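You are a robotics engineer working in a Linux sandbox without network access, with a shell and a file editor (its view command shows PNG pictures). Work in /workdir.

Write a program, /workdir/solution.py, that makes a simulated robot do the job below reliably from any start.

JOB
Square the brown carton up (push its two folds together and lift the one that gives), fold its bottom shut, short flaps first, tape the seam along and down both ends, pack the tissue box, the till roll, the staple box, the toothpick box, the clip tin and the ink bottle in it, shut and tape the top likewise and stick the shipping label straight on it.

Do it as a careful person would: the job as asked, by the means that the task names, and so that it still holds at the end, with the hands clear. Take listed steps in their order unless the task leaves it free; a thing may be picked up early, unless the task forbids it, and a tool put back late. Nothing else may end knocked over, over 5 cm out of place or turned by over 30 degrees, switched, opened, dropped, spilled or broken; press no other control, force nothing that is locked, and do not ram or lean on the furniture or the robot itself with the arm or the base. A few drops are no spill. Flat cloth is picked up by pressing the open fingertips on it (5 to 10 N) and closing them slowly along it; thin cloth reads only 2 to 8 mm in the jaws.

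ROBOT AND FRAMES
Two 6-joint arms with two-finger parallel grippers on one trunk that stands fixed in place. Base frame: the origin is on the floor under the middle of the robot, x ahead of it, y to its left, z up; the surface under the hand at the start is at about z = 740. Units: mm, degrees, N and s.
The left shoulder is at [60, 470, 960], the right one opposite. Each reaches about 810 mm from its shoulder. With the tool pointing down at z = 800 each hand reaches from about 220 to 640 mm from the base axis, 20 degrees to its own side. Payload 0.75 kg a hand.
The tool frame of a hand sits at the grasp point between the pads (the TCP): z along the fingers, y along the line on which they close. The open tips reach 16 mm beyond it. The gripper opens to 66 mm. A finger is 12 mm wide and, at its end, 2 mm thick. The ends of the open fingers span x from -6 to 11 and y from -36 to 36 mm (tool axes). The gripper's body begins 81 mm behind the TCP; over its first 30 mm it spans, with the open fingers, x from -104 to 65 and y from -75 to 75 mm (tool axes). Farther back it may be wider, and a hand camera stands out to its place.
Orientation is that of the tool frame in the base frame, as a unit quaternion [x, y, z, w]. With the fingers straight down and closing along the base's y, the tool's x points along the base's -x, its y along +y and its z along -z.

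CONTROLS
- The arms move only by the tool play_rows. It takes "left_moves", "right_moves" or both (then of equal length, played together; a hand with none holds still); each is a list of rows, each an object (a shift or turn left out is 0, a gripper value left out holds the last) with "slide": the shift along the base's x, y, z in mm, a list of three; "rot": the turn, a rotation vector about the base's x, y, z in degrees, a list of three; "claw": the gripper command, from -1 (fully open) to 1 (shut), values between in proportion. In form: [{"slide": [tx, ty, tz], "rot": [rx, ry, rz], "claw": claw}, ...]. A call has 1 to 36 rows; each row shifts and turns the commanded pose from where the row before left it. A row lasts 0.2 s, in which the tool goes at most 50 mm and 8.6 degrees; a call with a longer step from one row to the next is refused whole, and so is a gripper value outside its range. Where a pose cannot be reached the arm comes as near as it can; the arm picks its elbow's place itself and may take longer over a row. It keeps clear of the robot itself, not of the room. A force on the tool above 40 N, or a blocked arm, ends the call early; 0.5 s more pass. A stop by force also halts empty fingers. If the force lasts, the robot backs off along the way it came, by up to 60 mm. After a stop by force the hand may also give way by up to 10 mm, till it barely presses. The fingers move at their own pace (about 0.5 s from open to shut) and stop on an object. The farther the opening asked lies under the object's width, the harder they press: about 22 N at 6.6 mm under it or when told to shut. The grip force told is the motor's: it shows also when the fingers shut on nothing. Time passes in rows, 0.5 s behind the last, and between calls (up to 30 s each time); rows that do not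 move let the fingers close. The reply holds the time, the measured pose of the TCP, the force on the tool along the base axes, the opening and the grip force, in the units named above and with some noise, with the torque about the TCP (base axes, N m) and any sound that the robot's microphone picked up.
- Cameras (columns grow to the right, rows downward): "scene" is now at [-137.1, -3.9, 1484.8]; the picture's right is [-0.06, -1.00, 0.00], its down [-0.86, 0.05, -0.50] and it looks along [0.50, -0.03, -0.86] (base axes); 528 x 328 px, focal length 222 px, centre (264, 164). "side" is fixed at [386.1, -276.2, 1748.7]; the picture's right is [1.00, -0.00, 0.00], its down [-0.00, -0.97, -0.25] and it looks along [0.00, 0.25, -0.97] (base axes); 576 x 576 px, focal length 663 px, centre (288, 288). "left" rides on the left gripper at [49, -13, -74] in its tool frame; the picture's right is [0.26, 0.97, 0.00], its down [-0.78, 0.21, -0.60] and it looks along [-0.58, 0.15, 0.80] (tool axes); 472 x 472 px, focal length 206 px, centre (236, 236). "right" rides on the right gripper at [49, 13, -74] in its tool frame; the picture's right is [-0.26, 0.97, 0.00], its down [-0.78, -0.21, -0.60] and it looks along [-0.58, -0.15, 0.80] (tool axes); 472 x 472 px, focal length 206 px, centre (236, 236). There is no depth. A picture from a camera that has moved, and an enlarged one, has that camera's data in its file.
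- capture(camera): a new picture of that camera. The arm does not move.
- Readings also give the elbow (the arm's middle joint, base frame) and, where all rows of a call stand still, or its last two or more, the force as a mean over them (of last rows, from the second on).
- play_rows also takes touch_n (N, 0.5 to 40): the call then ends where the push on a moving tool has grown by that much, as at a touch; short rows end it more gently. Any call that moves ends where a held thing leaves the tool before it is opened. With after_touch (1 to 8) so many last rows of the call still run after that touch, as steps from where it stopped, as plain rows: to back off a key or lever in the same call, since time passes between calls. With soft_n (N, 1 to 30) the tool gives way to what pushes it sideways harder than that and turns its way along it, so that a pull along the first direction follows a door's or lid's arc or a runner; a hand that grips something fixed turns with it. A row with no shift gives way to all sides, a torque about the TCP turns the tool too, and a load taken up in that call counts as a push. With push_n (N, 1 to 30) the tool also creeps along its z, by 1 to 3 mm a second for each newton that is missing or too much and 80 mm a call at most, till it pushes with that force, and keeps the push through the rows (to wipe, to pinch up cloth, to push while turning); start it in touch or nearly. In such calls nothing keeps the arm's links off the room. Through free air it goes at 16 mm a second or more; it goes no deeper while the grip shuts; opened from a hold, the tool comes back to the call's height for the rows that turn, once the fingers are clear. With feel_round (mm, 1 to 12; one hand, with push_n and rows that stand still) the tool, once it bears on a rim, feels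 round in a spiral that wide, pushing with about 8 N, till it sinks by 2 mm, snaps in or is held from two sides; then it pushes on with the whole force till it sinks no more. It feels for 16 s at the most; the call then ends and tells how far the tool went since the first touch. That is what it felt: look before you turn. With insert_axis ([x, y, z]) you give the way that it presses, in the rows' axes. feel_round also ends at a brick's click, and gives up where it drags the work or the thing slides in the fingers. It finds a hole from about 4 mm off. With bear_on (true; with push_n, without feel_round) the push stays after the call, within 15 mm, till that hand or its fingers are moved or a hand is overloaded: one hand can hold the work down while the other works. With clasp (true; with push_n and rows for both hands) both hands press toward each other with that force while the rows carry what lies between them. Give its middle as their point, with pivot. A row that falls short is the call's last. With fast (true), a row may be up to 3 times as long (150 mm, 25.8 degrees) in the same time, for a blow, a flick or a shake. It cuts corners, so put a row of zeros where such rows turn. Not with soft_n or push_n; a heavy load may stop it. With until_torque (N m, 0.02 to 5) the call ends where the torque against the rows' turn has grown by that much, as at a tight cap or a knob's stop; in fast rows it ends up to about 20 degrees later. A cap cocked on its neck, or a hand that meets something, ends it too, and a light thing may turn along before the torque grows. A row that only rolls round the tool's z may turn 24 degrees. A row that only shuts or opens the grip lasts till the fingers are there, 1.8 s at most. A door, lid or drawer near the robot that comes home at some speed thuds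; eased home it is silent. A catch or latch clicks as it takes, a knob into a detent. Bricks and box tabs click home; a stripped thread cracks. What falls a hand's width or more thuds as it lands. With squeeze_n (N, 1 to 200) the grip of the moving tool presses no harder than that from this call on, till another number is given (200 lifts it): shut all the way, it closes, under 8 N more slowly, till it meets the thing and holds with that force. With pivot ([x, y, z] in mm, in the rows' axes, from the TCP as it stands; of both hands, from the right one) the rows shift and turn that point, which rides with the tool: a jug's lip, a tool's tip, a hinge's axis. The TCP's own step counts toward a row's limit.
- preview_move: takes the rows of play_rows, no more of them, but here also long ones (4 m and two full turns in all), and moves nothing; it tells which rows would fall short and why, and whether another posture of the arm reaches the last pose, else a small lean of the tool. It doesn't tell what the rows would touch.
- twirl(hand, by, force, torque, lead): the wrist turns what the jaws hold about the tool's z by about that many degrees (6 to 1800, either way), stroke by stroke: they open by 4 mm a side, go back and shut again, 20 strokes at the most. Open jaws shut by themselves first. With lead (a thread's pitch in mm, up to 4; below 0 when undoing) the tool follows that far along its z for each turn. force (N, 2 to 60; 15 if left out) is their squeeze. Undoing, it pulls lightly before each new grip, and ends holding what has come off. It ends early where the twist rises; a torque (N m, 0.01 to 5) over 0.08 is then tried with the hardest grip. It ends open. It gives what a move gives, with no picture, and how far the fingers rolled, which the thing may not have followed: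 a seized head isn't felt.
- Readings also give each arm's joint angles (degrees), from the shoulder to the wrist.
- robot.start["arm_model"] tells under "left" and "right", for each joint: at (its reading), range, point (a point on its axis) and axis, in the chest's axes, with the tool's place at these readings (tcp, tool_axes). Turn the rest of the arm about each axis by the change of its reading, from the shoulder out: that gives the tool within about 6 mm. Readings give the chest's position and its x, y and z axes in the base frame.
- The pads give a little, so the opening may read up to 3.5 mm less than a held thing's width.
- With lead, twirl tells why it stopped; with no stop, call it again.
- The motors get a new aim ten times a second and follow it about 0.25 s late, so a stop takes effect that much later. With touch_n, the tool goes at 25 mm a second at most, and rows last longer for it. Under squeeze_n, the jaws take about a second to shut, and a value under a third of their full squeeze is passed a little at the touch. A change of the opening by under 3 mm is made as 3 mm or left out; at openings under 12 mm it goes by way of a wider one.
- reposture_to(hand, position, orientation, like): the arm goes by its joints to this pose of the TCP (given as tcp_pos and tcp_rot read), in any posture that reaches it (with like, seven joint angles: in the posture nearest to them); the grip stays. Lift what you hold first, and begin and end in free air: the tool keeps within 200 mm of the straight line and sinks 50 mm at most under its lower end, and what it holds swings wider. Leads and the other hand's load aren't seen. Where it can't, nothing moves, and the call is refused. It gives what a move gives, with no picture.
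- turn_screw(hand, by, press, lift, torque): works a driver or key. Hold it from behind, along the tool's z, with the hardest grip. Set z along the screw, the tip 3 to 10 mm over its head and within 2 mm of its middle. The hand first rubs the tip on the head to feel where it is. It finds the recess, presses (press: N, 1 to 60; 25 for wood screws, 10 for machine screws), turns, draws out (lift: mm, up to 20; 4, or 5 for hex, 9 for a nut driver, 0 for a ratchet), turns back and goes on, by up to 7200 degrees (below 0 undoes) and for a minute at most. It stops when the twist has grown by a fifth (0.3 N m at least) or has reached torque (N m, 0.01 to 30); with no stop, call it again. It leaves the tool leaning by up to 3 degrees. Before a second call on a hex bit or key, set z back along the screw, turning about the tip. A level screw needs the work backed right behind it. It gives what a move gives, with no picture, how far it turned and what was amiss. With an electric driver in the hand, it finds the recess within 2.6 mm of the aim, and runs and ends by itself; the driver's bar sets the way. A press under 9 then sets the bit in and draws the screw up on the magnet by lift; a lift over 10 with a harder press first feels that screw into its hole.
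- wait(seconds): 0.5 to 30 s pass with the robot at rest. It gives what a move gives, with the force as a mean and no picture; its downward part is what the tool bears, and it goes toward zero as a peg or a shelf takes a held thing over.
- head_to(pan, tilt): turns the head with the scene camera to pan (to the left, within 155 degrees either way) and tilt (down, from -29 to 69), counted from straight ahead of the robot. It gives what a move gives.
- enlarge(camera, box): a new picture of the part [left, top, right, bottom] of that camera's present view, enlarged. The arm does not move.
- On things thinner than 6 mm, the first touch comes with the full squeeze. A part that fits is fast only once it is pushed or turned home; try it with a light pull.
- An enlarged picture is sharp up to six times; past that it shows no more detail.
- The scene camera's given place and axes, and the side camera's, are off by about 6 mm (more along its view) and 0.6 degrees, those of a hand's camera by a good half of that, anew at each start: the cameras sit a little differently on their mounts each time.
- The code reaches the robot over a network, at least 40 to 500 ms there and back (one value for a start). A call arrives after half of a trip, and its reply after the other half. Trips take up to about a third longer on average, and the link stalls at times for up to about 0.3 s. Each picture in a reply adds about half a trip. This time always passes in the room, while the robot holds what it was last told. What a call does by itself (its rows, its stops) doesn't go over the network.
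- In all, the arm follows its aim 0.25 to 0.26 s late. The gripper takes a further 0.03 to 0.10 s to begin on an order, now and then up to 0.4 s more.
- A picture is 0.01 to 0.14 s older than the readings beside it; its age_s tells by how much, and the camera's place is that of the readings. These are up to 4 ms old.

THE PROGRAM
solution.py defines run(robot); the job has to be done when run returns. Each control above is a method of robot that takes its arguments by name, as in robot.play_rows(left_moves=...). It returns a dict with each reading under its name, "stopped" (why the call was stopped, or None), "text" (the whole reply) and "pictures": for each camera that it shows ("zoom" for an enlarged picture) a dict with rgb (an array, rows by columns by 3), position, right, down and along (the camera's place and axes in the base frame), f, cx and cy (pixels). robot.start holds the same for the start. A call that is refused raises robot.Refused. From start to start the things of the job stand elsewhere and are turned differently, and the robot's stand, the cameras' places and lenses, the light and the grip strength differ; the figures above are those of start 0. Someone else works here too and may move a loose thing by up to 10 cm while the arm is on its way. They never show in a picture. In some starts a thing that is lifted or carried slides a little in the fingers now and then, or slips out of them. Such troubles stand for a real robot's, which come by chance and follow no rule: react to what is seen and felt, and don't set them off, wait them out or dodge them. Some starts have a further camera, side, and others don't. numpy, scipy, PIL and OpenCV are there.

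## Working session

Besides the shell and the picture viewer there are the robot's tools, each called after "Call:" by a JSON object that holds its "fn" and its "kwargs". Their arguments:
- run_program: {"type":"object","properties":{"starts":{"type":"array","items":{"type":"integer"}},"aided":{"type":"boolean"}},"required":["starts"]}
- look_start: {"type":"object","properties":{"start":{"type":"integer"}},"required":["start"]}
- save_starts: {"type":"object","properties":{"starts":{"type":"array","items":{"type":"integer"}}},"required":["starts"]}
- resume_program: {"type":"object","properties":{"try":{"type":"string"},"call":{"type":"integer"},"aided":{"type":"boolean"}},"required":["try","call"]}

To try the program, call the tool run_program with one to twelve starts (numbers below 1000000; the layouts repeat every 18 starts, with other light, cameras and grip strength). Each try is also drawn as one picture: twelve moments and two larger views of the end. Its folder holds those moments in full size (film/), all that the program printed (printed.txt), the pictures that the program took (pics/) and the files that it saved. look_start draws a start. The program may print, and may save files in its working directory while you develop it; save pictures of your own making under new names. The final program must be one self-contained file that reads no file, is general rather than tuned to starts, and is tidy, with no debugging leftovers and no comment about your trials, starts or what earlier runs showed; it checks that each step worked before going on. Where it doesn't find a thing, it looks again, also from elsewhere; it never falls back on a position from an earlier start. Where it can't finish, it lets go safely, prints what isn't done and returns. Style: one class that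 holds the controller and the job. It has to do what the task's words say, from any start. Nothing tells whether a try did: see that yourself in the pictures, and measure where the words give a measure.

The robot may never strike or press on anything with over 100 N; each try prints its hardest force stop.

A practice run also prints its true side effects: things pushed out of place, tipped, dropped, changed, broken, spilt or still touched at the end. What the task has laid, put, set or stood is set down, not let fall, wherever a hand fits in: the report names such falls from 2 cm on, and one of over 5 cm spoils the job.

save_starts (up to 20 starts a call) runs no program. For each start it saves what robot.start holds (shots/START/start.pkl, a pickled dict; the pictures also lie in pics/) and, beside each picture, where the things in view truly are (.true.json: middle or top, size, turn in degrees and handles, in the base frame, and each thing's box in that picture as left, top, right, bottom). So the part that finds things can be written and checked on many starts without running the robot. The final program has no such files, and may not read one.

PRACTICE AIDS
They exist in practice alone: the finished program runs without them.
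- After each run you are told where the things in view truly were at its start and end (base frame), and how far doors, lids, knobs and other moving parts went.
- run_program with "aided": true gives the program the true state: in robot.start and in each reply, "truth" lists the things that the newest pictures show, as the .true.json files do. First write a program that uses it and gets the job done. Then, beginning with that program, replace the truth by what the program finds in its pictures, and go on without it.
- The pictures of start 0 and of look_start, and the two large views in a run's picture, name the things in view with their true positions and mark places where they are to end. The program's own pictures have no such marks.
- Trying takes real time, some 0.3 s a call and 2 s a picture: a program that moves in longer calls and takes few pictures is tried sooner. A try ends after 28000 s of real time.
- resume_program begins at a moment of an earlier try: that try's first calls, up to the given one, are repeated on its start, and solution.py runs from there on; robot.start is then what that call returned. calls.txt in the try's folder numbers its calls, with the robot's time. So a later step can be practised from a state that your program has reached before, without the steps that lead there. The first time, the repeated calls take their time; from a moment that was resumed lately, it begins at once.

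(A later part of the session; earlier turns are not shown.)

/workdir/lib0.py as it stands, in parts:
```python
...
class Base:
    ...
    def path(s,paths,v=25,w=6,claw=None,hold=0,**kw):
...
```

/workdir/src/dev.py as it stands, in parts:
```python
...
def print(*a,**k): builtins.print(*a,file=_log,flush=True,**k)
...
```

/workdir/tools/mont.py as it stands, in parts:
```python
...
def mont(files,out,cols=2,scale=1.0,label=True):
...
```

Call:
{"fn": "run_program", "kwargs": {"starts": [200,201,202,203,204,205,206,207,208,209]}}

```text
start 200: the program ran to its end; ended at 1239 s after 808 calls; force stops 0; side effects: none; picture: runs/138_start200/film.png
truly, at the start (base frame, mm): brown carton middle [441.0, -155.0, 742.0], turned -102.0 degrees; tissue box middle [403.0, 194.0, 768.0], turned 1.0 degrees; brown carton inside top [397.0, -146.0, 823.0], turned -102.0 degrees; till roll middle [406.0, 38.0, 776.0], turned -89.0 degrees; staple box middle [306.0, 192.0, 761.0], turned 1.0 degrees; toothpick box middle [309.0, 36.0, 763.0], turned 1.0 degrees; clip tin middle [308.0, 114.0, 762.0], turned -89.0 degrees; ink bottle middle [405.0, 116.0, 779.0], turned -89.0 degrees; shipping label middle [520.0, 118.0, 823.0], turned -89.0 degrees; goods board middle [440.0, 116.0, 744.0], turned -89.0 degrees; label feeder middle [546.0, 118.0, 785.0], turned -89.0 degrees; brown carton left bottom flap middle [361.0, -112.0, 748.0], turned to 0.0 degrees (shut 90.0, open 0.0); brown carton front bottom flap middle [351.0, -136.0, 742.0], turned to 0.0 degrees (shut 90.0, open 0.0); brown carton left wall middle [446.0, -131.0, 748.0], turned to 2.0 degrees (shut 90.0, open 0.0); brown carton back bottom flap middle [317.0, -292.0, 751.0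], turned to 0.0 degrees (shut 90.0, open 0.0); brown carton back wall middle [406.0, -312.0, 751.0], turned to 178.0 degrees (shut 90.0, open 0.0)
truly, at the end (base frame, mm): brown carton middle [440.0, -204.0, 792.0], turned -89.0 degrees; tissue box middle [387.0, -260.0, 767.0], turned 138.0 degrees; till roll middle [396.0, -143.0, 776.0], turned -126.0 degrees; staple box middle [334.0, -159.0, 760.0], turned -46.0 degrees; toothpick box middle [335.0, -157.0, 788.0], turned 134.0 degrees; clip tin middle [384.0, -258.0, 801.0], turned 169.0 degrees; ink bottle middle [312.0, -215.0, 775.0], turned 20.0 degrees; shipping label middle [317.0, -179.0, 845.0], turned -179.0 degrees; red tape gun middle [411.0, -550.0, 777.0], turned 3.0 degrees; tape gun board middle [425.0, -551.0, 744.0], turned -88.0 degrees; brown carton right top flap middle [359.0, -273.0, 839.0], turned to 90.0 degrees (shut 90.0, open 0.0); brown carton right wall middle [360.0, -313.0, 792.0], turned to 89.3 degrees (shut 90.0, open 0.0); brown carton back top flap middle [318.0, -208.0, 843.0], turned to 90.3 degrees (shut 90.0, open 0.0); brown carton front top flap middle [400.0, -205.0, 843.0], turned to 90.2 degrees (shut 90.0, open 0.0); brown carton back wall middle [277.0, -209.0, 792.0], turned to 90.7 degrees (shut 90.0, open 0.0)
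truly, parts that move: brown carton left bottom flap turns from 90 (shut) to 0 (open) degrees: 0 at the start, -0.5 to 95.8 on the way, 89.7 at the end; brown carton front bottom flap turns from 90 (shut) to 0 (open) degrees: 0 at the start, -1.6 to 90.3 on the way, 90 at the end; brown carton left wall turns from 90 (shut) to 0 (open) degrees: 2 at the start, 2 to 135 on the way, 89.3 at the end; brown carton back bottom flap turns from 90 (shut) to 0 (open) degrees: 0 at the start, -7.8 to 90.3 on the way, 90 at the end; brown carton back wall turns from 90 (shut) to 0 (open) degrees: 178 at the start, 45 to 178 on the way, 90.7 at the end; brown carton back top flap turns from 90 (shut) to 0 (open) degrees: 0 at the start, 0 to 90.3 on the way, 90.3 at the end; brown carton right bottom flap turns from 90 (shut) to 0 (open) degrees: -0 at the start, -0 to 104.8 on the way, 89.8 at the end; brown carton left top flap turns from 90 (shut) to 0 (open) degrees: 0 at the start, -3.2 to 98.4 on the way, 90 at the end
The carton is packed, taped and labelled.

start 201: the program ran to its end; ended at 1711 s after 1041 calls; force stops 0; side effects: none; picture: runs/138_start201/film.png
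truly, at the start (base frame, mm): brown carton middle [462.0, -31.0, 742.0], turned -90.0 degrees; tissue box middle [451.0, 301.0, 768.0], turned -5.0 degrees; brown carton inside top [417.0, -31.0, 823.0], turned -90.0 degrees; till roll middle [438.0, 145.0, 776.0], turned -95.0 degrees; staple box middle [354.0, 309.0, 761.0], turned -5.0 degrees; toothpick box middle [341.0, 153.0, 763.0], turned -5.0 degrees; clip tin middle [348.0, 231.0, 762.0], turned -95.0 degrees; ink bottle middle [444.0, 223.0, 779.0], turned -95.0 degrees; shipping label middle [559.0, 214.0, 823.0], turned -95.0 degrees; brown carton left bottom flap middle [374.0, -6.0, 748.0], turned to 0.0 degrees (shut 90.0, open 0.0); brown carton front bottom flap middle [370.0, -31.0, 742.0], turned to 0.0 degrees (shut 90.0, open 0.0); brown carton left wall middle [462.0, -6.0, 748.0], turned to 2.0 degrees (shut 90.0, open 0.0); brown carton back bottom flap middle [370.0, -191.0, 751.0], turned to 0.0 degrees (shut 90.0, open 0.0); brown carton back wall middle [462.0, -191.0, 751.0], turned to 178.0 degrees (shut 90.0, open 0.0); label feeder middle [585.0, 211.0, 785.0], turned -95.0 degrees; goods board middle [479.0, 220.0, 744.0], turned -95.0 degrees
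truly, at the end (base frame, mm): brown carton middle [447.0, -141.0, 792.0], turned -87.0 degrees; tissue box middle [393.0, -199.0, 767.0], turned -42.0 degrees; till roll middle [402.0, -85.0, 776.0], turned 109.0 degrees; staple box middle [339.0, -102.0, 760.0], turned 135.0 degrees; toothpick box middle [338.0, -100.0, 788.0], turned 135.0 degrees; clip tin middle [395.0, -197.0, 801.0], turned 83.0 degrees; ink bottle middle [319.0, -155.0, 775.0], turned -142.0 degrees; shipping label middle [324.0, -133.0, 845.0], turned -177.0 degrees; red tape gun middle [484.0, -376.0, 777.0], turned -4.0 degrees; brown carton right wall middle [370.0, -254.0, 792.0], turned to 88.0 degrees (shut 90.0, open 0.0); tape gun board middle [500.0, -378.0, 744.0], turned -92.0 degrees; brown carton right top flap middle [367.0, -214.0, 839.0], turned to 90.0 degrees (shut 90.0, open 0.0); brown carton back top flap middle [324.0, -152.0, 843.0], turned to 90.3 degrees (shut 90.0, open 0.0)
truly, parts that move: brown carton left bottom flap turns from 90 (shut) to 0 (open) degrees: 0 at the start, -0.1 to 96 on the way, 89.7 at the end; brown carton front bottom flap turns from 90 (shut) to 0 (open) degrees: 0 at the start, -1.5 to 90.3 on the way, 90 at the end; brown carton left wall turns from 90 (shut) to 0 (open) degrees: 2 at the start, 2 to 135 on the way, 88 at the end; brown carton back bottom flap turns from 90 (shut) to 0 (open) degrees: 0 at the start, -8.1 to 90.3 on the way, 90 at the end; brown carton back wall turns from 90 (shut) to 0 (open) degrees: 178 at the start, 45 to 178 on the way, 92 at the end; brown carton left top flap turns from 90 (shut) to 0 (open) degrees: 0 at the start, -0.5 to 93 on the way, 90 at the end; brown carton front top flap turns from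 90 (shut) to 0 (open) degrees: 0 at the start, -6.9 to 90.3 on the way, 90.2 at the end; brown carton right bottom flap turns from 90 (shut) to 0 (open) degrees: -0 at the start, -0.3 to 105.7 on the way, 89.7 at the end
The carton is packed, taped and labelled.

start 202: the program ran to its end; ended at 1778 s after 982 calls; force stops 0; side effects: none; picture: runs/138_start202/film.png
truly, at the start (base frame, mm): brown carton middle [517.0, -65.0, 742.0], turned -77.0 degrees; tissue box middle [396.0, 194.0, 768.0], turned 96.0 degrees; brown carton inside top [474.0, -75.0, 823.0], turned -77.0 degrees; till roll middle [551.0, 209.0, 776.0], turned 6.0 degrees; staple box middle [406.0, 97.0, 761.0], turned 96.0 degrees; toothpick box middle [561.0, 113.0, 763.0], turned 96.0 degrees; clip tin middle [483.0, 105.0, 762.0], turned 6.0 degrees; ink bottle middle [474.0, 201.0, 779.0], turned 6.0 degrees; shipping label middle [462.0, 316.0, 823.0], turned 6.0 degrees; label feeder middle [459.0, 341.0, 785.0], turned 6.0 degrees; goods board middle [470.0, 236.0, 744.0], turned 6.0 degrees; brown carton left bottom flap middle [426.0, -60.0, 748.0], turned to 0.0 degrees (shut 90.0, open 0.0); brown carton front bottom flap middle [428.0, -85.0, 742.0], turned to 0.0 degrees (shut 90.0, open 0.0); brown carton left wall middle [512.0, -41.0, 748.0], turned to 2.0 degrees (shut 90.0, open 0.0); brown carton back bottom flap middle [463.0, -241.0, 751.0], turned to 0.0 degrees (shut 90.0, open 0.0); brown carton left top flap middle [597.0, -22.0, 748.0], turned to 0.0 degrees (shut 90.0, open 0.0)
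truly, at the end (base frame, mm): brown carton middle [519.0, -200.0, 792.0], turned -84.0 degrees; tissue box middle [471.0, -259.0, 767.0], turned -38.0 degrees; brown carton inside top [438.0, -208.0, 748.0], turned -84.0 degrees; till roll middle [471.0, -144.0, 776.0], turned -86.0 degrees; staple box middle [409.0, -164.0, 760.0], turned 139.0 degrees; toothpick box middle [405.0, -161.0, 788.0], turned -40.0 degrees; clip tin middle [475.0, -259.0, 801.0], turned -72.0 degrees; ink bottle middle [393.0, -218.0, 775.0], turned -24.0 degrees; shipping label middle [395.0, -180.0, 845.0], turned -174.0 degrees; brown carton right top flap middle [444.0, -274.0, 839.0], turned to 90.0 degrees (shut 90.0, open 0.0); label feeder middle [459.0, 341.0, 785.0], turned 6.0 degrees; brown carton right wall middle [448.0, -314.0, 792.0], turned to 89.7 degrees (shut 90.0, open 0.0); brown carton back top flap middle [397.0, -212.0, 843.0], turned to 90.2 degrees (shut 90.0, open 0.0); red tape gun middle [572.0, -453.0, 777.0], turned 3.0 degrees; tape gun board middle [586.0, -453.0, 744.0], turned -86.0 degrees; brown carton back wall middle [356.0, -216.0, 792.0], turned to 90.3 degrees (shut 90.0, open 0.0)
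truly, parts that move: brown carton left bottom flap turns from 90 (shut) to 0 (open) degrees: 0 at the start, 0 to 99.9 on the way, 89.7 at the end; brown carton front bottom flap turns from 90 (shut) to 0 (open) degrees: 0 at the start, -1.4 to 90.3 on the way, 90 at the end; brown carton left wall turns from 90 (shut) to 0 (open) degrees: 2 at the start, 2 to 135 on the way, 89.7 at the end; brown carton back bottom flap turns from 90 (shut) to 0 (open) degrees: 0 at the start, -7 to 90.3 on the way, 90 at the end; brown carton left top flap turns from 90 (shut) to 0 (open) degrees: 0 at the start, -2.4 to 99.1 on the way, 89.9 at the end; brown carton right bottom flap turns from 90 (shut) to 0 (open) degrees: -0 at the start, -0.1 to 101.6 on the way, 89.8 at the end; brown carton front top flap turns from 90 (shut) to 0 (open) degrees: 0 at the start, -8.1 to 90.3 on the way, 90.1 at the end; brown carton back wall turns from 90 (shut) to 0 (open) degrees: 178 at the start, 45 to 178 on the way, 90.3 at the end
The carton is packed, taped and labelled.

start 203: the program ran to its end; ended at 1573 s after 937 calls; force stops 0; side effects: none; picture: runs/138_start203/film.png
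truly, at the start (base frame, mm): tissue box middle [482.0, 43.0, 768.0], turned -178.0 degrees; brown carton inside top [445.0, -181.0, 823.0], turned -91.0 degrees; till roll middle [477.0, 199.0, 776.0], turned 92.0 degrees; staple box middle [579.0, 46.0, 761.0], turned -178.0 degrees; toothpick box middle [574.0, 202.0, 763.0], turned -178.0 degrees; clip tin middle [576.0, 124.0, 762.0], turned 92.0 degrees; ink bottle middle [479.0, 121.0, 779.0], turned 92.0 degrees; shipping label middle [365.0, 117.0, 823.0], turned 92.0 degrees; brown carton left bottom flap middle [402.0, -156.0, 748.0], turned to 0.0 degrees (shut 90.0, open 0.0); brown carton front bottom flap middle [398.0, -181.0, 742.0], turned to 0.0 degrees (shut 90.0, open 0.0); brown carton back bottom flap middle [396.0, -341.0, 751.0], turned to 0.0 degrees (shut 90.0, open 0.0); brown carton left wall middle [489.0, -156.0, 748.0], turned to 2.0 degrees (shut 90.0, open 0.0); brown carton back wall middle [488.0, -341.0, 751.0], turned to 178.0 degrees (shut 90.0, open 0.0); label feeder middle [339.0, 116.0, 785.0], turned 92.0 degrees; brown carton left top flap middle [577.0, -157.0, 748.0], turned to 0.0 degrees (shut 90.0, open 0.0); brown carton front top flap middle [581.0, -182.0, 742.0], turned to 0.0 degrees (shut 90.0, open 0.0)
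truly, at the end (base frame, mm): brown carton middle [444.0, -207.0, 792.0], turned -88.0 degrees; tissue box middle [392.0, -264.0, 767.0], turned -41.0 degrees; brown carton inside top [362.0, -209.0, 748.0], turned -88.0 degrees; till roll middle [401.0, -151.0, 776.0], turned 36.0 degrees; staple box middle [333.0, -166.0, 760.0], turned 134.0 degrees; toothpick box middle [332.0, -160.0, 788.0], turned 134.0 degrees; clip tin middle [390.0, -262.0, 801.0], turned -53.0 degrees; ink bottle middle [315.0, -218.0, 775.0], turned -99.0 degrees; shipping label middle [319.0, -178.0, 845.0], turned -180.0 degrees; red tape gun middle [405.0, -594.0, 777.0], turned 4.0 degrees; tape gun board middle [423.0, -598.0, 744.0], turned -86.0 degrees; brown carton right top flap middle [362.0, -278.0, 839.0], turned to 90.0 degrees (shut 90.0, open 0.0); brown carton right wall middle [365.0, -318.0, 792.0], turned to 88.0 degrees (shut 90.0, open 0.0); brown carton back top flap middle [321.0, -215.0, 843.0], turned to 90.3 degrees (shut 90.0, open 0.0); brown carton front top flap middle [403.0, -208.0, 843.0], turned to 90.2 degrees (shut 90.0, open 0.0); brown carton back wall middle [280.0, -216.0, 792.0], turned to 92.0 degrees (shut 90.0, open 0.0)
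truly, parts that move: brown carton left bottom flap turns from 90 (shut) to 0 (open) degrees: 0 at the start, 0 to 99.3 on the way, 89.7 at the end; brown carton front bottom flap turns from 90 (shut) to 0 (open) degrees: 0 at the start, -1.5 to 90.3 on the way, 90 at the end; brown carton back bottom flap turns from 90 (shut) to 0 (open) degrees: 0 at the start, -7.2 to 90.3 on the way, 90 at the end; brown carton left wall turns from 90 (shut) to 0 (open) degrees: 2 at the start, 2 to 135 on the way, 88 at the end; brown carton back wall turns from 90 (shut) to 0 (open) degrees: 178 at the start, 45 to 178 on the way, 92 at the end; brown carton left top flap turns from 90 (shut) to 0 (open) degrees: 0 at the start, -1.9 to 93 on the way, 90 at the end; brown carton front top flap turns from 90 (shut) to 0 (open) degrees: 0 at the start, -6.6 to 90.3 on the way, 90.2 at the end; brown carton back top flap turns from 90 (shut) to 0 (open) degrees: 0 at the start, 0 to 90.3 on the way, 90.3 at the end
The carton is packed, taped and labelled.

start 204: the program ran to its end; ended at 1337 s after 810 calls; force stops 0; side effects: none; picture: runs/138_start204/film.png
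truly, at the start (base frame, mm): brown carton middle [451.0, -121.0, 742.0], turned -82.0 degrees; tissue box middle [427.0, 229.0, 768.0], turned 2.0 degrees; brown carton inside top [407.0, -127.0, 823.0], turned -82.0 degrees; till roll middle [433.0, 73.0, 776.0], turned -88.0 degrees; staple box middle [330.0, 225.0, 761.0], turned 2.0 degrees; toothpick box middle [336.0, 69.0, 763.0], turned 2.0 degrees; clip tin middle [333.0, 147.0, 762.0], turned -88.0 degrees; ink bottle middle [430.0, 151.0, 779.0], turned -88.0 degrees; shipping label middle [545.0, 155.0, 823.0], turned -88.0 degrees; brown carton left bottom flap middle [361.0, -108.0, 748.0], turned to 0.0 degrees (shut 90.0, open 0.0); brown carton front bottom flap middle [361.0, -133.0, 742.0], turned to 0.0 degrees (shut 90.0, open 0.0); brown carton left wall middle [448.0, -96.0, 748.0], turned to 2.0 degrees (shut 90.0, open 0.0); brown carton back bottom flap middle [383.0, -292.0, 751.0], turned to 0.0 degrees (shut 90.0, open 0.0); brown carton back wall middle [473.0, -279.0, 751.0], turned to 178.0 degrees (shut 90.0, open 0.0); goods board middle [465.0, 152.0, 744.0], turned -88.0 degrees; brown carton left top flap middle [535.0, -84.0, 748.0], turned to 0.0 degrees (shut 90.0, open 0.0)
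truly, at the end (base frame, mm): brown carton middle [456.0, -201.0, 792.0], turned -87.0 degrees; tissue box middle [405.0, -258.0, 767.0], turned -41.0 degrees; brown carton inside top [374.0, -204.0, 748.0], turned -87.0 degrees; till roll middle [410.0, -142.0, 776.0], turned -103.0 degrees; staple box middle [346.0, -159.0, 760.0], turned -44.0 degrees; toothpick box middle [345.0, -160.0, 788.0], turned 136.0 degrees; clip tin middle [401.0, -259.0, 801.0], turned 171.0 degrees; ink bottle middle [323.0, -214.0, 775.0], turned -41.0 degrees; shipping label middle [331.0, -182.0, 845.0], turned -176.0 degrees; red tape gun middle [423.0, -489.0, 777.0], turned 0.0 degrees; tape gun board middle [438.0, -489.0, 744.0], turned -91.0 degrees; brown carton right top flap middle [377.0, -271.0, 839.0], turned to 90.0 degrees (shut 90.0, open 0.0); brown carton right wall middle [379.0, -312.0, 792.0], turned to 89.2 degrees (shut 90.0, open 0.0); brown carton back top flap middle [333.0, -208.0, 843.0], turned to 90.3 degrees (shut 90.0, open 0.0); brown carton front top flap middle [415.0, -202.0, 843.0], turned to 90.2 degrees (shut 90.0, open 0.0); brown carton back wall middle [293.0, -210.0, 792.0], turned to 90.8 degrees (shut 90.0, open 0.0)
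truly, parts that move: brown carton left bottom flap turns from 90 (shut) to 0 (open) degrees: 0 at the start, 0 to 100 on the way, 89.7 at the end; brown carton front bottom flap turns from 90 (shut) to 0 (open) degrees: 0 at the start, -1.5 to 90.3 on the way, 90 at the end; brown carton left wall turns from 90 (shut) to 0 (open) degrees: 2 at the start, 2 to 135 on the way, 89.2 at the end; brown carton back bottom flap turns from 90 (shut) to 0 (open) degrees: 0 at the start, -7.5 to 90.3 on the way, 90 at the end; brown carton back wall turns from 90 (shut) to 0 (open) degrees: 178 at the start, 45 to 178 on the way, 90.8 at the end; brown carton left top flap turns from 90 (shut) to 0 (open) degrees: 0 at the start, -2.4 to 100.4 on the way, 90 at the end; brown carton right bottom flap turns from 90 (shut) to 0 (open) degrees: -0 at the start, -0.1 to 103.6 on the way, 89.8 at the end; brown carton front top flap turns from 90 (shut) to 0 (open) degrees: 0 at the start, -6.9 to 90.3 on the way, 90.2 at the end
The carton is packed, taped and labelled.

start 205: the program ran to its end; ended at 1282 s after 844 calls; force stops 0; side effects: none; picture: runs/138_start205/film.png
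truly, at the start (base frame, mm): tissue box middle [421.0, 195.0, 768.0], turned 68.0 degrees; brown carton inside top [458.0, -129.0, 823.0], turned -98.0 degrees; till roll middle [565.0, 136.0, 776.0], turned -22.0 degrees; staple box middle [384.0, 105.0, 761.0], turned 68.0 degrees; toothpick box middle [529.0, 47.0, 763.0], turned 68.0 degrees; clip tin middle [456.0, 76.0, 762.0], turned -22.0 degrees; ink bottle middle [493.0, 166.0, 779.0], turned -22.0 degrees; shipping label middle [536.0, 272.0, 823.0], turned -22.0 degrees; brown carton left bottom flap middle [419.0, -99.0, 748.0], turned to 0.0 degrees (shut 90.0, open 0.0); brown carton front bottom flap middle [412.0, -123.0, 742.0], turned to 0.0 degrees (shut 90.0, open 0.0); brown carton left wall middle [506.0, -111.0, 748.0], turned to 2.0 degrees (shut 90.0, open 0.0); brown carton back bottom flap middle [390.0, -281.0, 751.0], turned to 0.0 degrees (shut 90.0, open 0.0); brown carton back wall middle [481.0, -294.0, 751.0], turned to 178.0 degrees (shut 90.0, open 0.0); brown carton left top flap middle [593.0, -122.0, 748.0], turned to 0.0 degrees (shut 90.0, open 0.0); brown carton front top flap middle [593.0, -148.0, 742.0], turned to 0.0 degrees (shut 90.0, open 0.0); brown carton back top flap middle [571.0, -306.0, 751.0], turned to 0.0 degrees (shut 90.0, open 0.0)
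truly, at the end (base frame, mm): brown carton middle [453.0, -209.0, 792.0], turned -89.0 degrees; tissue box middle [398.0, -265.0, 767.0], turned 137.0 degrees; till roll middle [409.0, -151.0, 776.0], turned -98.0 degrees; staple box middle [344.0, -165.0, 760.0], turned 133.0 degrees; toothpick box middle [345.0, -164.0, 788.0], turned 133.0 degrees; clip tin middle [396.0, -262.0, 801.0], turned -124.0 degrees; ink bottle middle [321.0, -218.0, 775.0], turned 46.0 degrees; shipping label middle [330.0, -188.0, 845.0], turned -179.0 degrees; red tape gun middle [451.0, -511.0, 777.0], turned -11.0 degrees; brown carton right top flap middle [370.0, -279.0, 839.0], turned to 90.0 degrees (shut 90.0, open 0.0); brown carton right wall middle [372.0, -319.0, 792.0], turned to 88.1 degrees (shut 90.0, open 0.0); tape gun board middle [467.0, -518.0, 744.0], turned -100.0 degrees; brown carton back top flap middle [330.0, -216.0, 843.0], turned to 90.3 degrees (shut 90.0, open 0.0); brown carton front top flap middle [412.0, -209.0, 843.0], turned to 90.2 degrees (shut 90.0, open 0.0); brown carton back wall middle [289.0, -216.0, 792.0], turned to 91.9 degrees (shut 90.0, open 0.0); label feeder middle [546.0, 296.0, 785.0], turned -22.0 degrees
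truly, parts that move: brown carton left bottom flap turns from 90 (shut) to 0 (open) degrees: 0 at the start, -0.3 to 99.3 on the way, 89.7 at the end; brown carton front bottom flap turns from 90 (shut) to 0 (open) degrees: 0 at the start, -1.5 to 90.3 on the way, 90 at the end; brown carton left wall turns from 90 (shut) to 0 (open) degrees: 2 at the start, 2 to 135 on the way, 88.1 at the end; brown carton back bottom flap turns from 90 (shut) to 0 (open) degrees: 0 at the start, -6.3 to 90.3 on the way, 90 at the end; brown carton back wall turns from 90 (shut) to 0 (open) degrees: 178 at the start, 45 to 178 on the way, 91.9 at the end; brown carton left top flap turns from 90 (shut) to 0 (open) degrees: 0 at the start, -2.1 to 98.5 on the way, 90 at the end; brown carton front top flap turns from 90 (shut) to 0 (open) degrees: 0 at the start, -3.7 to 90.3 on the way, 90.2 at the end; brown carton back top flap turns from 90 (shut) to 0 (open) degrees: 0 at the start, -0.5 to 90.3 on the way, 90.3 at the end
The carton is packed, taped and labelled.

start 206: the program ran to its end; ended at 1660 s after 928 calls; force stops 0; side effects: none; picture: runs/138_start206/film.png
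truly, at the start (base frame, mm): brown carton middle [491.0, -125.0, 742.0], turned -94.0 degrees; tissue box middle [524.0, 239.0, 768.0], turned -23.0 degrees; brown carton inside top [447.0, -122.0, 823.0], turned -94.0 degrees; till roll middle [465.0, 95.0, 776.0], turned -113.0 degrees; staple box middle [435.0, 276.0, 761.0], turned -23.0 degrees; toothpick box middle [375.0, 132.0, 763.0], turned -23.0 degrees; clip tin middle [405.0, 204.0, 762.0], turned -113.0 degrees; ink bottle middle [495.0, 167.0, 779.0], turned -113.0 degrees; shipping label middle [601.0, 123.0, 823.0], turned -113.0 degrees; brown carton left bottom flap middle [406.0, -95.0, 748.0], turned to 0.0 degrees (shut 90.0, open 0.0); brown carton front bottom flap middle [400.0, -120.0, 742.0], turned to 0.0 degrees (shut 90.0, open 0.0); brown carton back bottom flap middle [390.0, -279.0, 751.0], turned to 0.0 degrees (shut 90.0, open 0.0); brown carton left wall middle [493.0, -100.0, 748.0], turned to 2.0 degrees (shut 90.0, open 0.0); goods board middle [527.0, 154.0, 744.0], turned -113.0 degrees; brown carton back wall middle [481.0, -285.0, 751.0], turned to 178.0 degrees (shut 90.0, open 0.0); label feeder middle [625.0, 113.0, 785.0], turned -113.0 degrees
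truly, at the end (base frame, mm): brown carton middle [465.0, -201.0, 792.0], turned -83.0 degrees; tissue box middle [418.0, -264.0, 767.0], turned -36.0 degrees; brown carton inside top [384.0, -211.0, 748.0], turned -83.0 degrees; till roll middle [414.0, -150.0, 776.0], turned 77.0 degrees; staple box middle [353.0, -170.0, 760.0], turned 140.0 degrees; clip tin middle [419.0, -262.0, 801.0], turned -9.0 degrees; ink bottle middle [334.0, -227.0, 775.0], turned -138.0 degrees; shipping label middle [340.0, -192.0, 845.0], turned -174.0 degrees; red tape gun middle [404.0, -491.0, 777.0], turned -6.0 degrees; tape gun board middle [421.0, -496.0, 744.0], turned -97.0 degrees; brown carton right top flap middle [392.0, -279.0, 839.0], turned to 90.0 degrees (shut 90.0, open 0.0); brown carton right wall middle [398.0, -320.0, 792.0], turned to 88.1 degrees (shut 90.0, open 0.0); brown carton back top flap middle [344.0, -221.0, 843.0], turned to 90.3 degrees (shut 90.0, open 0.0); brown carton back wall middle [304.0, -227.0, 792.0], turned to 91.9 degrees (shut 90.0, open 0.0); brown carton front top flap middle [425.0, -206.0, 843.0], turned to 90.2 degrees (shut 90.0, open 0.0)
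truly, parts that move: brown carton left bottom flap turns from 90 (shut) to 0 (open) degrees: 0 at the start, -0.1 to 98.3 on the way, 89.7 at the end; brown carton front bottom flap turns from 90 (shut) to 0 (open) degrees: 0 at the start, -1.5 to 90.3 on the way, 90 at the end; brown carton back bottom flap turns from 90 (shut) to 0 (open) degrees: 0 at the start, -7 to 90.3 on the way, 90 at the end; brown carton left wall turns from 90 (shut) to 0 (open) degrees: 2 at the start, 2 to 135 on the way, 88.1 at the end; brown carton back wall turns from 90 (shut) to 0 (open) degrees: 178 at the start, 45 to 178 on the way, 91.9 at the end; brown carton right bottom flap turns from 90 (shut) to 0 (open) degrees: -0 at the start, -0 to 102.6 on the way, 89.8 at the end; brown carton left top flap turns from 90 (shut) to 0 (open) degrees: 0 at the start, -2.2 to 99.4 on the way, 90 at the end; brown carton front top flap turns from 90 (shut) to 0 (open) degrees: 0 at the start, -7.2 to 90.3 on the way, 90.2 at the end
The carton is packed, taped and labelled.

start 207: the program ran to its end; ended at 1461 s after 896 calls; force stops 0; side effects: none; picture: runs/138_start207/film.png
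truly, at the start (base frame, mm): brown carton middle [448.0, -75.0, 742.0], turned -72.0 degrees; tissue box middle [557.0, 157.0, 768.0], turned -172.0 degrees; brown carton inside top [406.0, -89.0, 823.0], turned -72.0 degrees; till roll middle [536.0, 312.0, 776.0], turned 98.0 degrees; staple box middle [653.0, 170.0, 761.0], turned -172.0 degrees; toothpick box middle [632.0, 325.0, 763.0], turned -172.0 degrees; clip tin middle [642.0, 247.0, 762.0], turned 98.0 degrees; ink bottle middle [546.0, 234.0, 779.0], turned 98.0 degrees; shipping label middle [432.0, 219.0, 823.0], turned 98.0 degrees; label feeder middle [407.0, 216.0, 785.0], turned 98.0 degrees; brown carton left bottom flap middle [357.0, -79.0, 748.0], turned to 0.0 degrees (shut 90.0, open 0.0); brown carton front bottom flap middle [362.0, -104.0, 742.0], turned to 0.0 degrees (shut 90.0, open 0.0); brown carton left wall middle [440.0, -51.0, 748.0], turned to 2.0 degrees (shut 90.0, open 0.0); goods board middle [512.0, 230.0, 744.0], turned 98.0 degrees; brown carton back bottom flap middle [412.0, -256.0, 751.0], turned to 0.0 degrees (shut 90.0, open 0.0); brown carton left top flap middle [523.0, -24.0, 748.0], turned to 0.0 degrees (shut 90.0, open 0.0)
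truly, at the end (base frame, mm): brown carton middle [461.0, -193.0, 792.0], turned -82.0 degrees; tissue box middle [416.0, -251.0, 767.0], turned -35.0 degrees; brown carton inside top [380.0, -203.0, 748.0], turned -82.0 degrees; till roll middle [413.0, -139.0, 776.0], turned -50.0 degrees; staple box middle [346.0, -161.0, 760.0], turned -40.0 degrees; toothpick box middle [349.0, -158.0, 788.0], turned 140.0 degrees; clip tin middle [414.0, -253.0, 801.0], turned -98.0 degrees; ink bottle middle [332.0, -217.0, 775.0], turned 52.0 degrees; shipping label middle [338.0, -178.0, 845.0], turned -173.0 degrees; red tape gun middle [413.0, -479.0, 777.0], turned -3.0 degrees; tape gun board middle [423.0, -476.0, 744.0], turned -92.0 degrees; brown carton right top flap middle [388.0, -269.0, 839.0], turned to 90.0 degrees (shut 90.0, open 0.0); brown carton right wall middle [394.0, -310.0, 792.0], turned to 89.6 degrees (shut 90.0, open 0.0); brown carton back top flap middle [339.0, -210.0, 843.0], turned to 90.2 degrees (shut 90.0, open 0.0); brown carton front top flap middle [421.0, -198.0, 843.0], turned to 90.2 degrees (shut 90.0, open 0.0); brown carton back wall middle [299.0, -215.0, 792.0], turned to 90.4 degrees (shut 90.0, open 0.0)
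truly, parts that move: brown carton left bottom flap turns from 90 (shut) to 0 (open) degrees: 0 at the start, -0.9 to 100.9 on the way, 89.7 at the end; brown carton front bottom flap turns from 90 (shut) to 0 (open) degrees: 0 at the start, -1.7 to 90.3 on the way, 90 at the end; brown carton left wall turns from 90 (shut) to 0 (open) degrees: 2 at the start, 2 to 135 on the way, 89.6 at the end; brown carton back bottom flap turns from 90 (shut) to 0 (open) degrees: 0 at the start, -6.9 to 90.3 on the way, 90 at the end; brown carton left top flap turns from 90 (shut) to 0 (open) degrees: 0 at the start, -2.8 to 100.5 on the way, 90 at the end; brown carton front top flap turns from 90 (shut) to 0 (open) degrees: 0 at the start, -6.1 to 90.3 on the way, 90.2 at the end; brown carton back top flap turns from 90 (shut) to 0 (open) degrees: 0 at the start, 0 to 90.3 on the way, 90.2 at the end; brown carton back wall turns from 90 (shut) to 0 (open) degrees: 178 at the start, 45 to 178 on the way, 90.4 at the end
The carton is packed, taped and labelled.

start 208: the program ran to its end; ended at 1447 s after 872 calls; force stops 0; side effects: none; picture: runs/138_start208/film.png
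truly, at the start (base frame, mm): tissue box middle [453.0, 236.0, 768.0], turned 7.0 degrees; brown carton inside top [436.0, -119.0, 823.0], turned -101.0 degrees; till roll middle [473.0, 81.0, 776.0], turned -83.0 degrees; staple box middle [357.0, 224.0, 761.0], turned 7.0 degrees; toothpick box middle [377.0, 69.0, 763.0], turned 7.0 degrees; clip tin middle [367.0, 146.0, 762.0], turned -83.0 degrees; ink bottle middle [463.0, 159.0, 779.0], turned -83.0 degrees; shipping label middle [577.0, 173.0, 823.0], turned -83.0 degrees; goods board middle [498.0, 163.0, 744.0], turned -83.0 degrees; brown carton left bottom flap middle [399.0, -87.0, 748.0], turned to 0.0 degrees (shut 90.0, open 0.0); brown carton front bottom flap middle [390.0, -110.0, 742.0], turned to 0.0 degrees (shut 90.0, open 0.0); brown carton back bottom flap middle [359.0, -267.0, 751.0], turned to 0.0 degrees (shut 90.0, open 0.0); label feeder middle [603.0, 176.0, 785.0], turned -83.0 degrees; brown carton left wall middle [484.0, -103.0, 748.0], turned to 2.0 degrees (shut 90.0, open 0.0); brown carton back wall middle [449.0, -285.0, 751.0], turned to 178.0 degrees (shut 90.0, open 0.0)
truly, at the end (base frame, mm): brown carton middle [452.0, -198.0, 792.0], turned -87.0 degrees; tissue box middle [400.0, -258.0, 767.0], turned -41.0 degrees; brown carton inside top [370.0, -203.0, 748.0], turned -87.0 degrees; till roll middle [407.0, -142.0, 776.0], turned -98.0 degrees; staple box middle [340.0, -160.0, 760.0], turned 136.0 degrees; toothpick box middle [341.0, -160.0, 788.0], turned 137.0 degrees; clip tin middle [398.0, -254.0, 801.0], turned 172.0 degrees; ink bottle middle [324.0, -212.0, 775.0], turned -134.0 degrees; shipping label middle [329.0, -183.0, 845.0], turned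 -177.0 degrees; red tape gun middle [431.0, -466.0, 777.0], turned -10.0 degrees; tape gun board middle [444.0, -477.0, 744.0], turned -100.0 degrees; brown carton right top flap middle [372.0, -271.0, 839.0], turned to 89.8 degrees (shut 90.0, open 0.0); brown carton right wall middle [376.0, -312.0, 792.0], turned to 88.0 degrees (shut 90.0, open 0.0); brown carton back top flap middle [329.0, -210.0, 843.0], turned to 90.0 degrees (shut 90.0, open 0.0); brown carton front top flap middle [411.0, -201.0, 843.0], turned to 90.0 degrees (shut 90.0, open 0.0); brown carton back wall middle [289.0, -212.0, 792.0], turned to 92.0 degrees (shut 90.0, open 0.0)
truly, parts that move: brown carton left bottom flap turns from 90 (shut) to 0 (open) degrees: 0 at the start, 0 to 99.5 on the way, 89.7 at the end; brown carton front bottom flap turns from 90 (shut) to 0 (open) degrees: 0 at the start, -1.5 to 90.3 on the way, 90 at the end; brown carton back bottom flap turns from 90 (shut) to 0 (open) degrees: 0 at the start, -6.7 to 90.3 on the way, 90 at the end; brown carton left wall turns from 90 (shut) to 0 (open) degrees: 2 at the start, 2 to 135 on the way, 88 at the end; brown carton back wall turns from 90 (shut) to 0 (open) degrees: 178 at the start, 45 to 178 on the way, 92 at the end; brown carton back top flap turns from 90 (shut) to 0 (open) degrees: 0 at the start, -4.6 to 90.3 on the way, 90 at the end; brown carton right bottom flap turns from 90 (shut) to 0 (open) degrees: -0 at the start, -0.1 to 105.3 on the way, 89.8 at the end; brown carton left top flap turns from 90 (shut) to 0 (open) degrees: 0 at the start, -2.3 to 98.1 on the way, 89.7 at the end
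The carton is packed, taped and labelled.

start 209: the program ran to its end; ended at 1414 s after 924 calls; force stops 0; side effects: none; picture: runs/138_start209/film.png
truly, at the start (base frame, mm): tissue box middle [579.0, 96.0, 768.0], turned -159.0 degrees; brown carton inside top [471.0, -133.0, 823.0], turned -98.0 degrees; till roll middle [523.0, 242.0, 776.0], turned 111.0 degrees; staple box middle [670.0, 131.0, 761.0], turned -159.0 degrees; toothpick box middle [614.0, 276.0, 763.0], turned -159.0 degrees; clip tin middle [642.0, 204.0, 762.0], turned 111.0 degrees; ink bottle middle [551.0, 169.0, 779.0], turned 111.0 degrees; shipping label middle [444.0, 128.0, 823.0], turned 111.0 degrees; brown carton left bottom flap middle [432.0, -103.0, 748.0], turned to 0.0 degrees (shut 90.0, open 0.0); brown carton front bottom flap middle [425.0, -127.0, 742.0], turned to 0.0 degrees (shut 90.0, open 0.0); label feeder middle [419.0, 119.0, 785.0], turned 111.0 degrees; brown carton left wall middle [519.0, -115.0, 748.0], turned to 2.0 degrees (shut 90.0, open 0.0); brown carton back bottom flap middle [403.0, -286.0, 751.0], turned to 0.0 degrees (shut 90.0, open 0.0); brown carton back wall middle [494.0, -298.0, 751.0], turned to 178.0 degrees (shut 90.0, open 0.0); brown carton left top flap middle [605.0, -126.0, 748.0], turned to 0.0 degrees (shut 90.0, open 0.0); brown carton front top flap middle [606.0, -152.0, 742.0], turned to 0.0 degrees (shut 90.0, open 0.0)
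truly, at the end (base frame, mm): brown carton middle [454.0, -196.0, 792.0], turned -88.0 degrees; tissue box middle [402.0, -252.0, 767.0], turned 139.0 degrees; brown carton inside top [373.0, -199.0, 748.0], turned -88.0 degrees; till roll middle [409.0, -138.0, 776.0], turned 118.0 degrees; staple box middle [343.0, -151.0, 760.0], turned 134.0 degrees; toothpick box middle [345.0, -152.0, 788.0], turned 135.0 degrees; clip tin middle [402.0, -254.0, 801.0], turned -16.0 degrees; ink bottle middle [327.0, -209.0, 775.0], turned -161.0 degrees; shipping label middle [331.0, -168.0, 845.0], turned -179.0 degrees; red tape gun middle [440.0, -546.0, 777.0], turned 2.0 degrees; tape gun board middle [458.0, -551.0, 744.0], turned -90.0 degrees; brown carton right top flap middle [373.0, -268.0, 839.0], turned to 90.0 degrees (shut 90.0, open 0.0); brown carton right wall middle [376.0, -308.0, 792.0], turned to 88.0 degrees (shut 90.0, open 0.0); brown carton back top flap middle [332.0, -206.0, 843.0], turned to 90.3 degrees (shut 90.0, open 0.0); brown carton front top flap middle [414.0, -197.0, 843.0], turned to 90.2 degrees (shut 90.0, open 0.0); brown carton back wall middle [291.0, -207.0, 792.0], turned to 92.0 degrees (shut 90.0, open 0.0)
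truly, parts that move: brown carton left bottom flap turns from 90 (shut) to 0 (open) degrees: 0 at the start, 0 to 101.7 on the way, 89.7 at the end; brown carton front bottom flap turns from 90 (shut) to 0 (open) degrees: 0 at the start, -1.5 to 90.3 on the way, 90 at the end; brown carton left wall turns from 90 (shut) to 0 (open) degrees: 2 at the start, 2 to 135 on the way, 88 at the end; brown carton back bottom flap turns from 90 (shut) to 0 (open) degrees: 0 at the start, -6.4 to 90.3 on the way, 90 at the end; brown carton back wall turns from 90 (shut) to 0 (open) degrees: 178 at the start, 45 to 178 on the way, 92 at the end; brown carton left top flap turns from 90 (shut) to 0 (open) degrees: 0 at the start, -4 to 98.7 on the way, 90 at the end; brown carton front top flap turns from 90 (shut) to 0 (open) degrees: 0 at the start, -6.3 to 90.3 on the way, 90.2 at the end; brown carton right bottom flap turns from 90 (shut) to 0 (open) degrees: -0 at the start, -0 to 102.8 on the way, 89.8 at the end
The carton is packed, taped and labelled.
```

View /workdir/runs/138_start206/film.png

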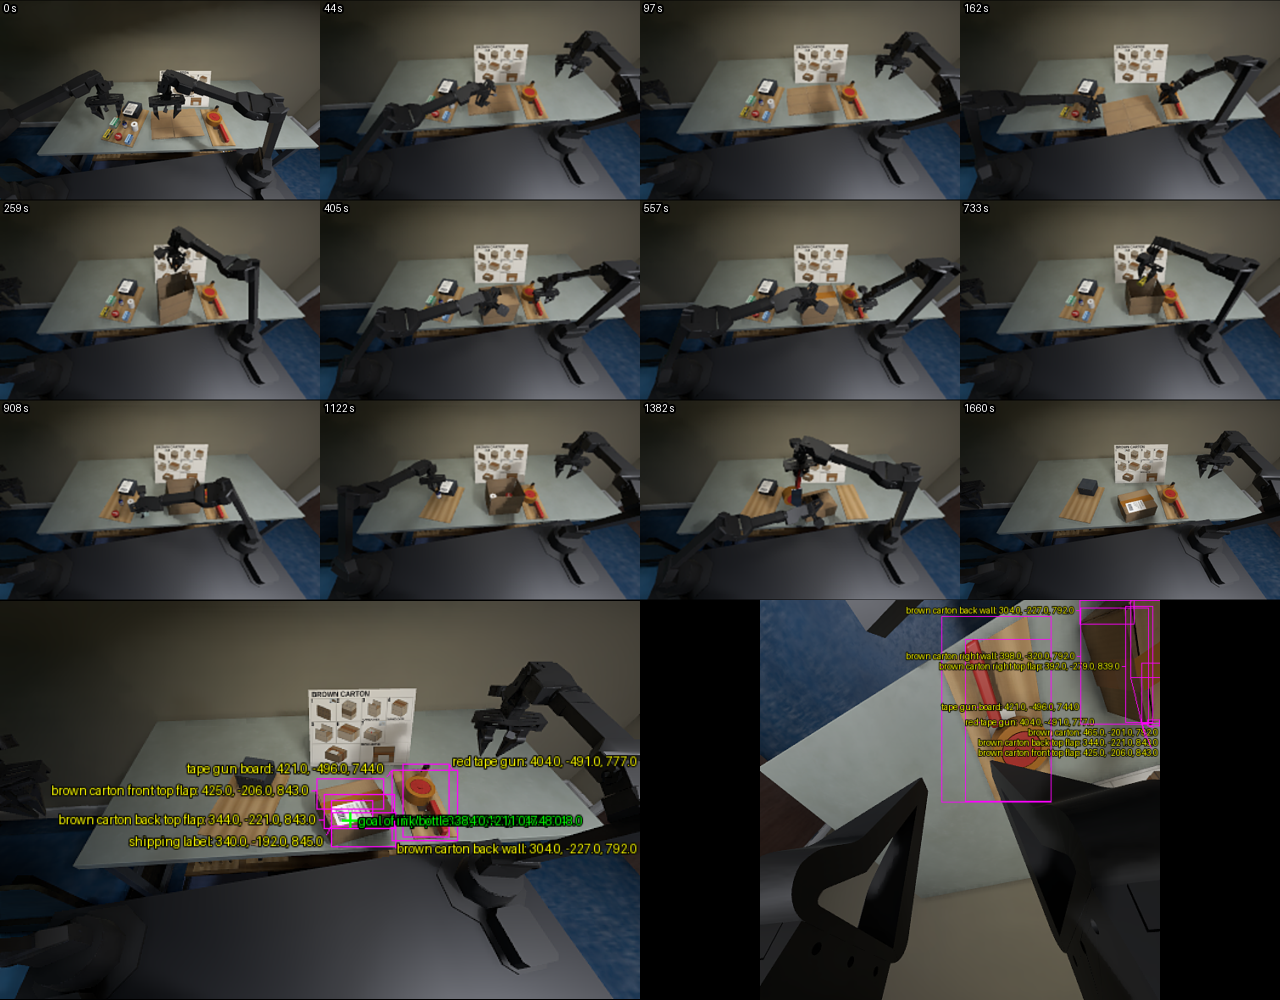

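```bash
cd /workdir; ls runs/138_start206; ls runs/138_start206/pics | tail -12; ls runs/138_start206/pics | wc -l; tail -5 runs/138_start206/calls.txt | cut -c1-200; cat tools/mont.py; ls runs/138_start206/film
```

```text
calls.txt
film
film.png
pics
printed.txt
solution.py
949_zoom.json
949_zoom.png
955_zoom.json
955_zoom.png
960_zoom.json
960_zoom.png
970_right.json
970_right.png
992_zoom.json
992_zoom.png
993_zoom.json
993_zoom.png
544
924 1650.7 s play_rows
925 1655.9 s play_rows
926 1659.1 s play_rows
927 1659.4 s enlarge
928 1660.0 s enlarge
import sys,cv2,numpy as np
def mont(files,out,cols=2,scale=1.0,label=True):
    ims=[]
    for f in files:
        im=cv2.imread(f) if isinstance(f,str) else f
        im=cv2.resize(im,None,fx=scale,fy=scale,interpolation=cv2.INTER_CUBIC if scale>1 else cv2.INTER_AREA)
        if label and isinstance(f,str): cv2.putText(im,f.split('/')[-1][:-4],(4,14),0,0.45,(0,255,255),1)
        ims.append(im)
    H=max(i.shape[0] for i in ims);W=max(i.shape[1] for i in ims)
    ims=[cv2.copyMakeBorder(i,0,H-i.shape[0],0,W-i.shape[1],0) for i in ims]
    while len(ims)%cols: ims.append(ims[0]*0)
    cv2.imwrite(out,np.vstack([np.hstack(ims[i:i+cols]) for i in range(0,len(ims),cols)]))
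if __name__=='__main__':
    mont(sys.argv[3:],'out/m.png',int(sys.argv[1]),float(sys.argv[2]))
00_0s.png
01_44s.png
02_97s.png
03_162s.png
04_259s.png
05_405s.png
06_557s.png
07_733s.png
08_908s.png
09_1122s.png
10_1382s.png
11_1660s.png
```

```bash
cd /workdir; cat > tools/verify.py <<'EOF'
import sys,glob,os,cv2,numpy as np
sys.path.insert(0,'tools'); from mont import mont
run=sys.argv[1]; tops=[];ends=[];seams=[]
def tag(f,t,size=None):
    im=cv2.imread(f)
    if size: im=cv2.resize(im,size,interpolation=cv2.INTER_AREA)
    im=np.clip(im*(110/max(40,np.median(im))),0,255).astype(np.uint8)
    cv2.putText(im,t,(4,14),0,.5,(0,255,255),1); return im
for d in sorted(glob.glob(f'runs/{run}_*')):
    s=d.split('start')[1]
    P=sorted(glob.glob(d+'/pics/*.png'),key=lambda f:int(os.path.basename(f).split('_')[0]))
    K=[os.path.basename(f)[:-4].split('_')[1] for f in P]
    print(s,len(P),''.join(k[0] for k in K[-30:]))
    tops.append(tag(P[-1],s))
mont(tops,'out/tops.png',3,.8)
EOF
python3 tools/verify.py 138; ls runs/138_start206/pics/*.png | xargs -n1 basename | sort -n | sed 's/.png//; s/_zoom/z/; s/_right/r/; s/_left/l/;s/_scene/s/' | tr '\n' ' '
```

```text
200 255 zzzzzzzzzzzzzzzzzzzzzlrzzzzrzz
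201 332 zzzzzzzzzzzzzzzzzzzzzlrzzzzrzz
202 286 zzzzzzzzzzzzzzzzzlrzzzzzzrzrzz
203 289 zzzzzzzzzzzzzzzzzzzzzlrzzzzrzz
204 256 zzzzzzzzzzzzzzzzzzzzzlrzzzzrzz
205 246 zzzzzzzzzzzzzzzzzzzzzlrzzzzrzz
206 272 zzzzzzzzzzzzzzzzlrzzzzrzzzzrzz
207 265 zzzzzzzzzzzzzzzzzzzzzlrzzzzrzz
208 265 zzzzzzzzzzzzzzzzzzzzzlrzzzzrzz
209 285 zzzzzzzzzzzzzzzzzzzzzlrzzzzrzz
000l 000r 000s 000_side 004s 005z 008l 009l 011l 014l 016l 019l 021l 024l 026l 029l 032l 038r 039r 041r 044r 047r 049r 052r 055r 057r 059r 062r 065z 066z 067z 068z 070z 071z 072z 073z 074z 075z 076z 077z 078z 080z 081z 082z 083z 084z 089z 097z 101z 108z 113z 134z 159z 162z 173z 176z 186z 189z 199z 203z 207z 216z 221z 223z 225z 238z 240z 243z 249z 253z 260z 262z 264z 267z 269z 271z 272z 274z 279z 284z 287z 289z 291z 293z 295z 297z 299z 301z 303z 305z 307z 310z 312z 314z 316z 318z 320z 322z 324z 326z 328z 330z 332z 335z 337z 339z 341z 343z 345z 347z 349z 351z 353z 356z 358z 360z 364z 372z 373z 374z 376l 379r 386z 395z 398z 407z 409z 410z 411z 412z 414z 415z 416z 419l 440z 441z 442z 443z 444z 445z 446z 450r 470z 471z 472z 473z 474z 475z 478l 495z 496z 497z 498z 499z 500z 504r 523z 524z 525z 526z 527z 530l 550z 551z 552z 553z 554z 558r 576z 577z 578z 579z 582l 603z 604z 605z 606z 610r 628z 629z 630z 633l 648z 649z 650z 655r 674z 675z 679l 694z 695z 699r 720z 722z 731z 736z 742z 754z 758z 760z 762z 774z 776z 778z 785z 788z 795z 797z 799z 801z 803z 805z 806z 811z 815z 818z 820z 822z 824z 826z 828z 830z 832z 835z 837z 839z 841z 843z 845z 847z 849z 851z 853z 855z 857z 859z 861z 863z 865z 867z 869z 871z 873z 875z 877z 879z 881z 883z 885z 887z 889z 891z 893z 896z 900z 908z 909z 910z 912l 915r 917z 918z 925z 933z 942r 948z 949z 955z 960z 970r 992z 993z 
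```

View /workdir/out/tops.png

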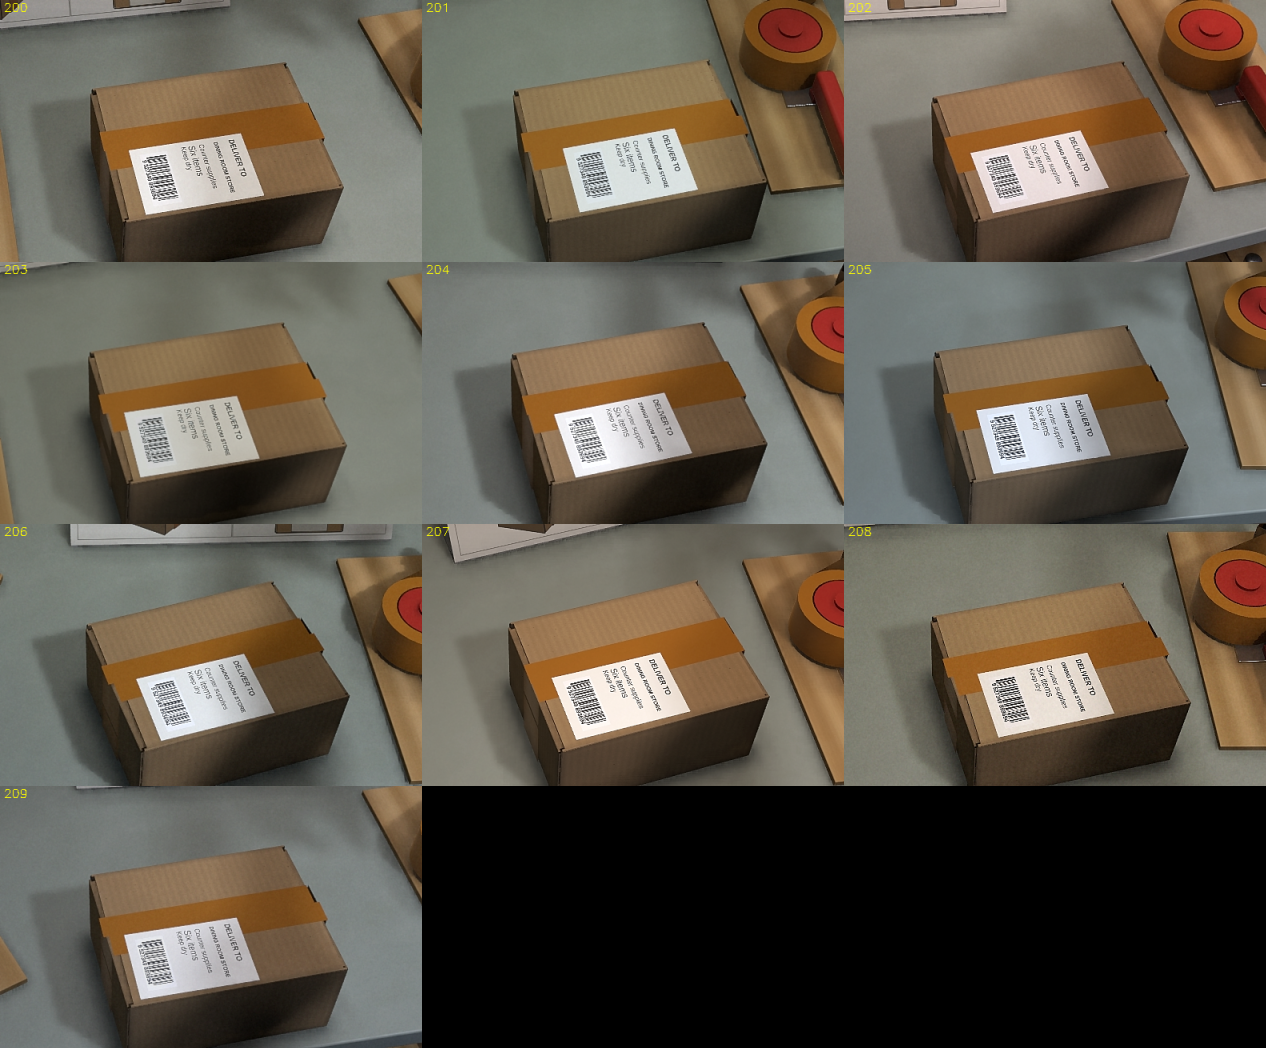

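```bash
cd /workdir; d=runs/138_start206/pics; python3 tools/mont.py 3 0.8 $d/523_zoom.png $d/720_zoom.png $d/722_zoom.png $d/925_zoom.png $d/933_zoom.png $d/942_right.png $d/948_zoom.png $d/960_zoom.png $d/970_right.png; cp out/m.png out/m1.png; python3 tools/mont.py 4 0.6 $(ls runs/138_start202/pics/*.png | awk -F/ '{print $NF}' | sort -n | tail -12 | sed 's|^|runs/138_start202/pics/|')
```

```text
(no output)
```

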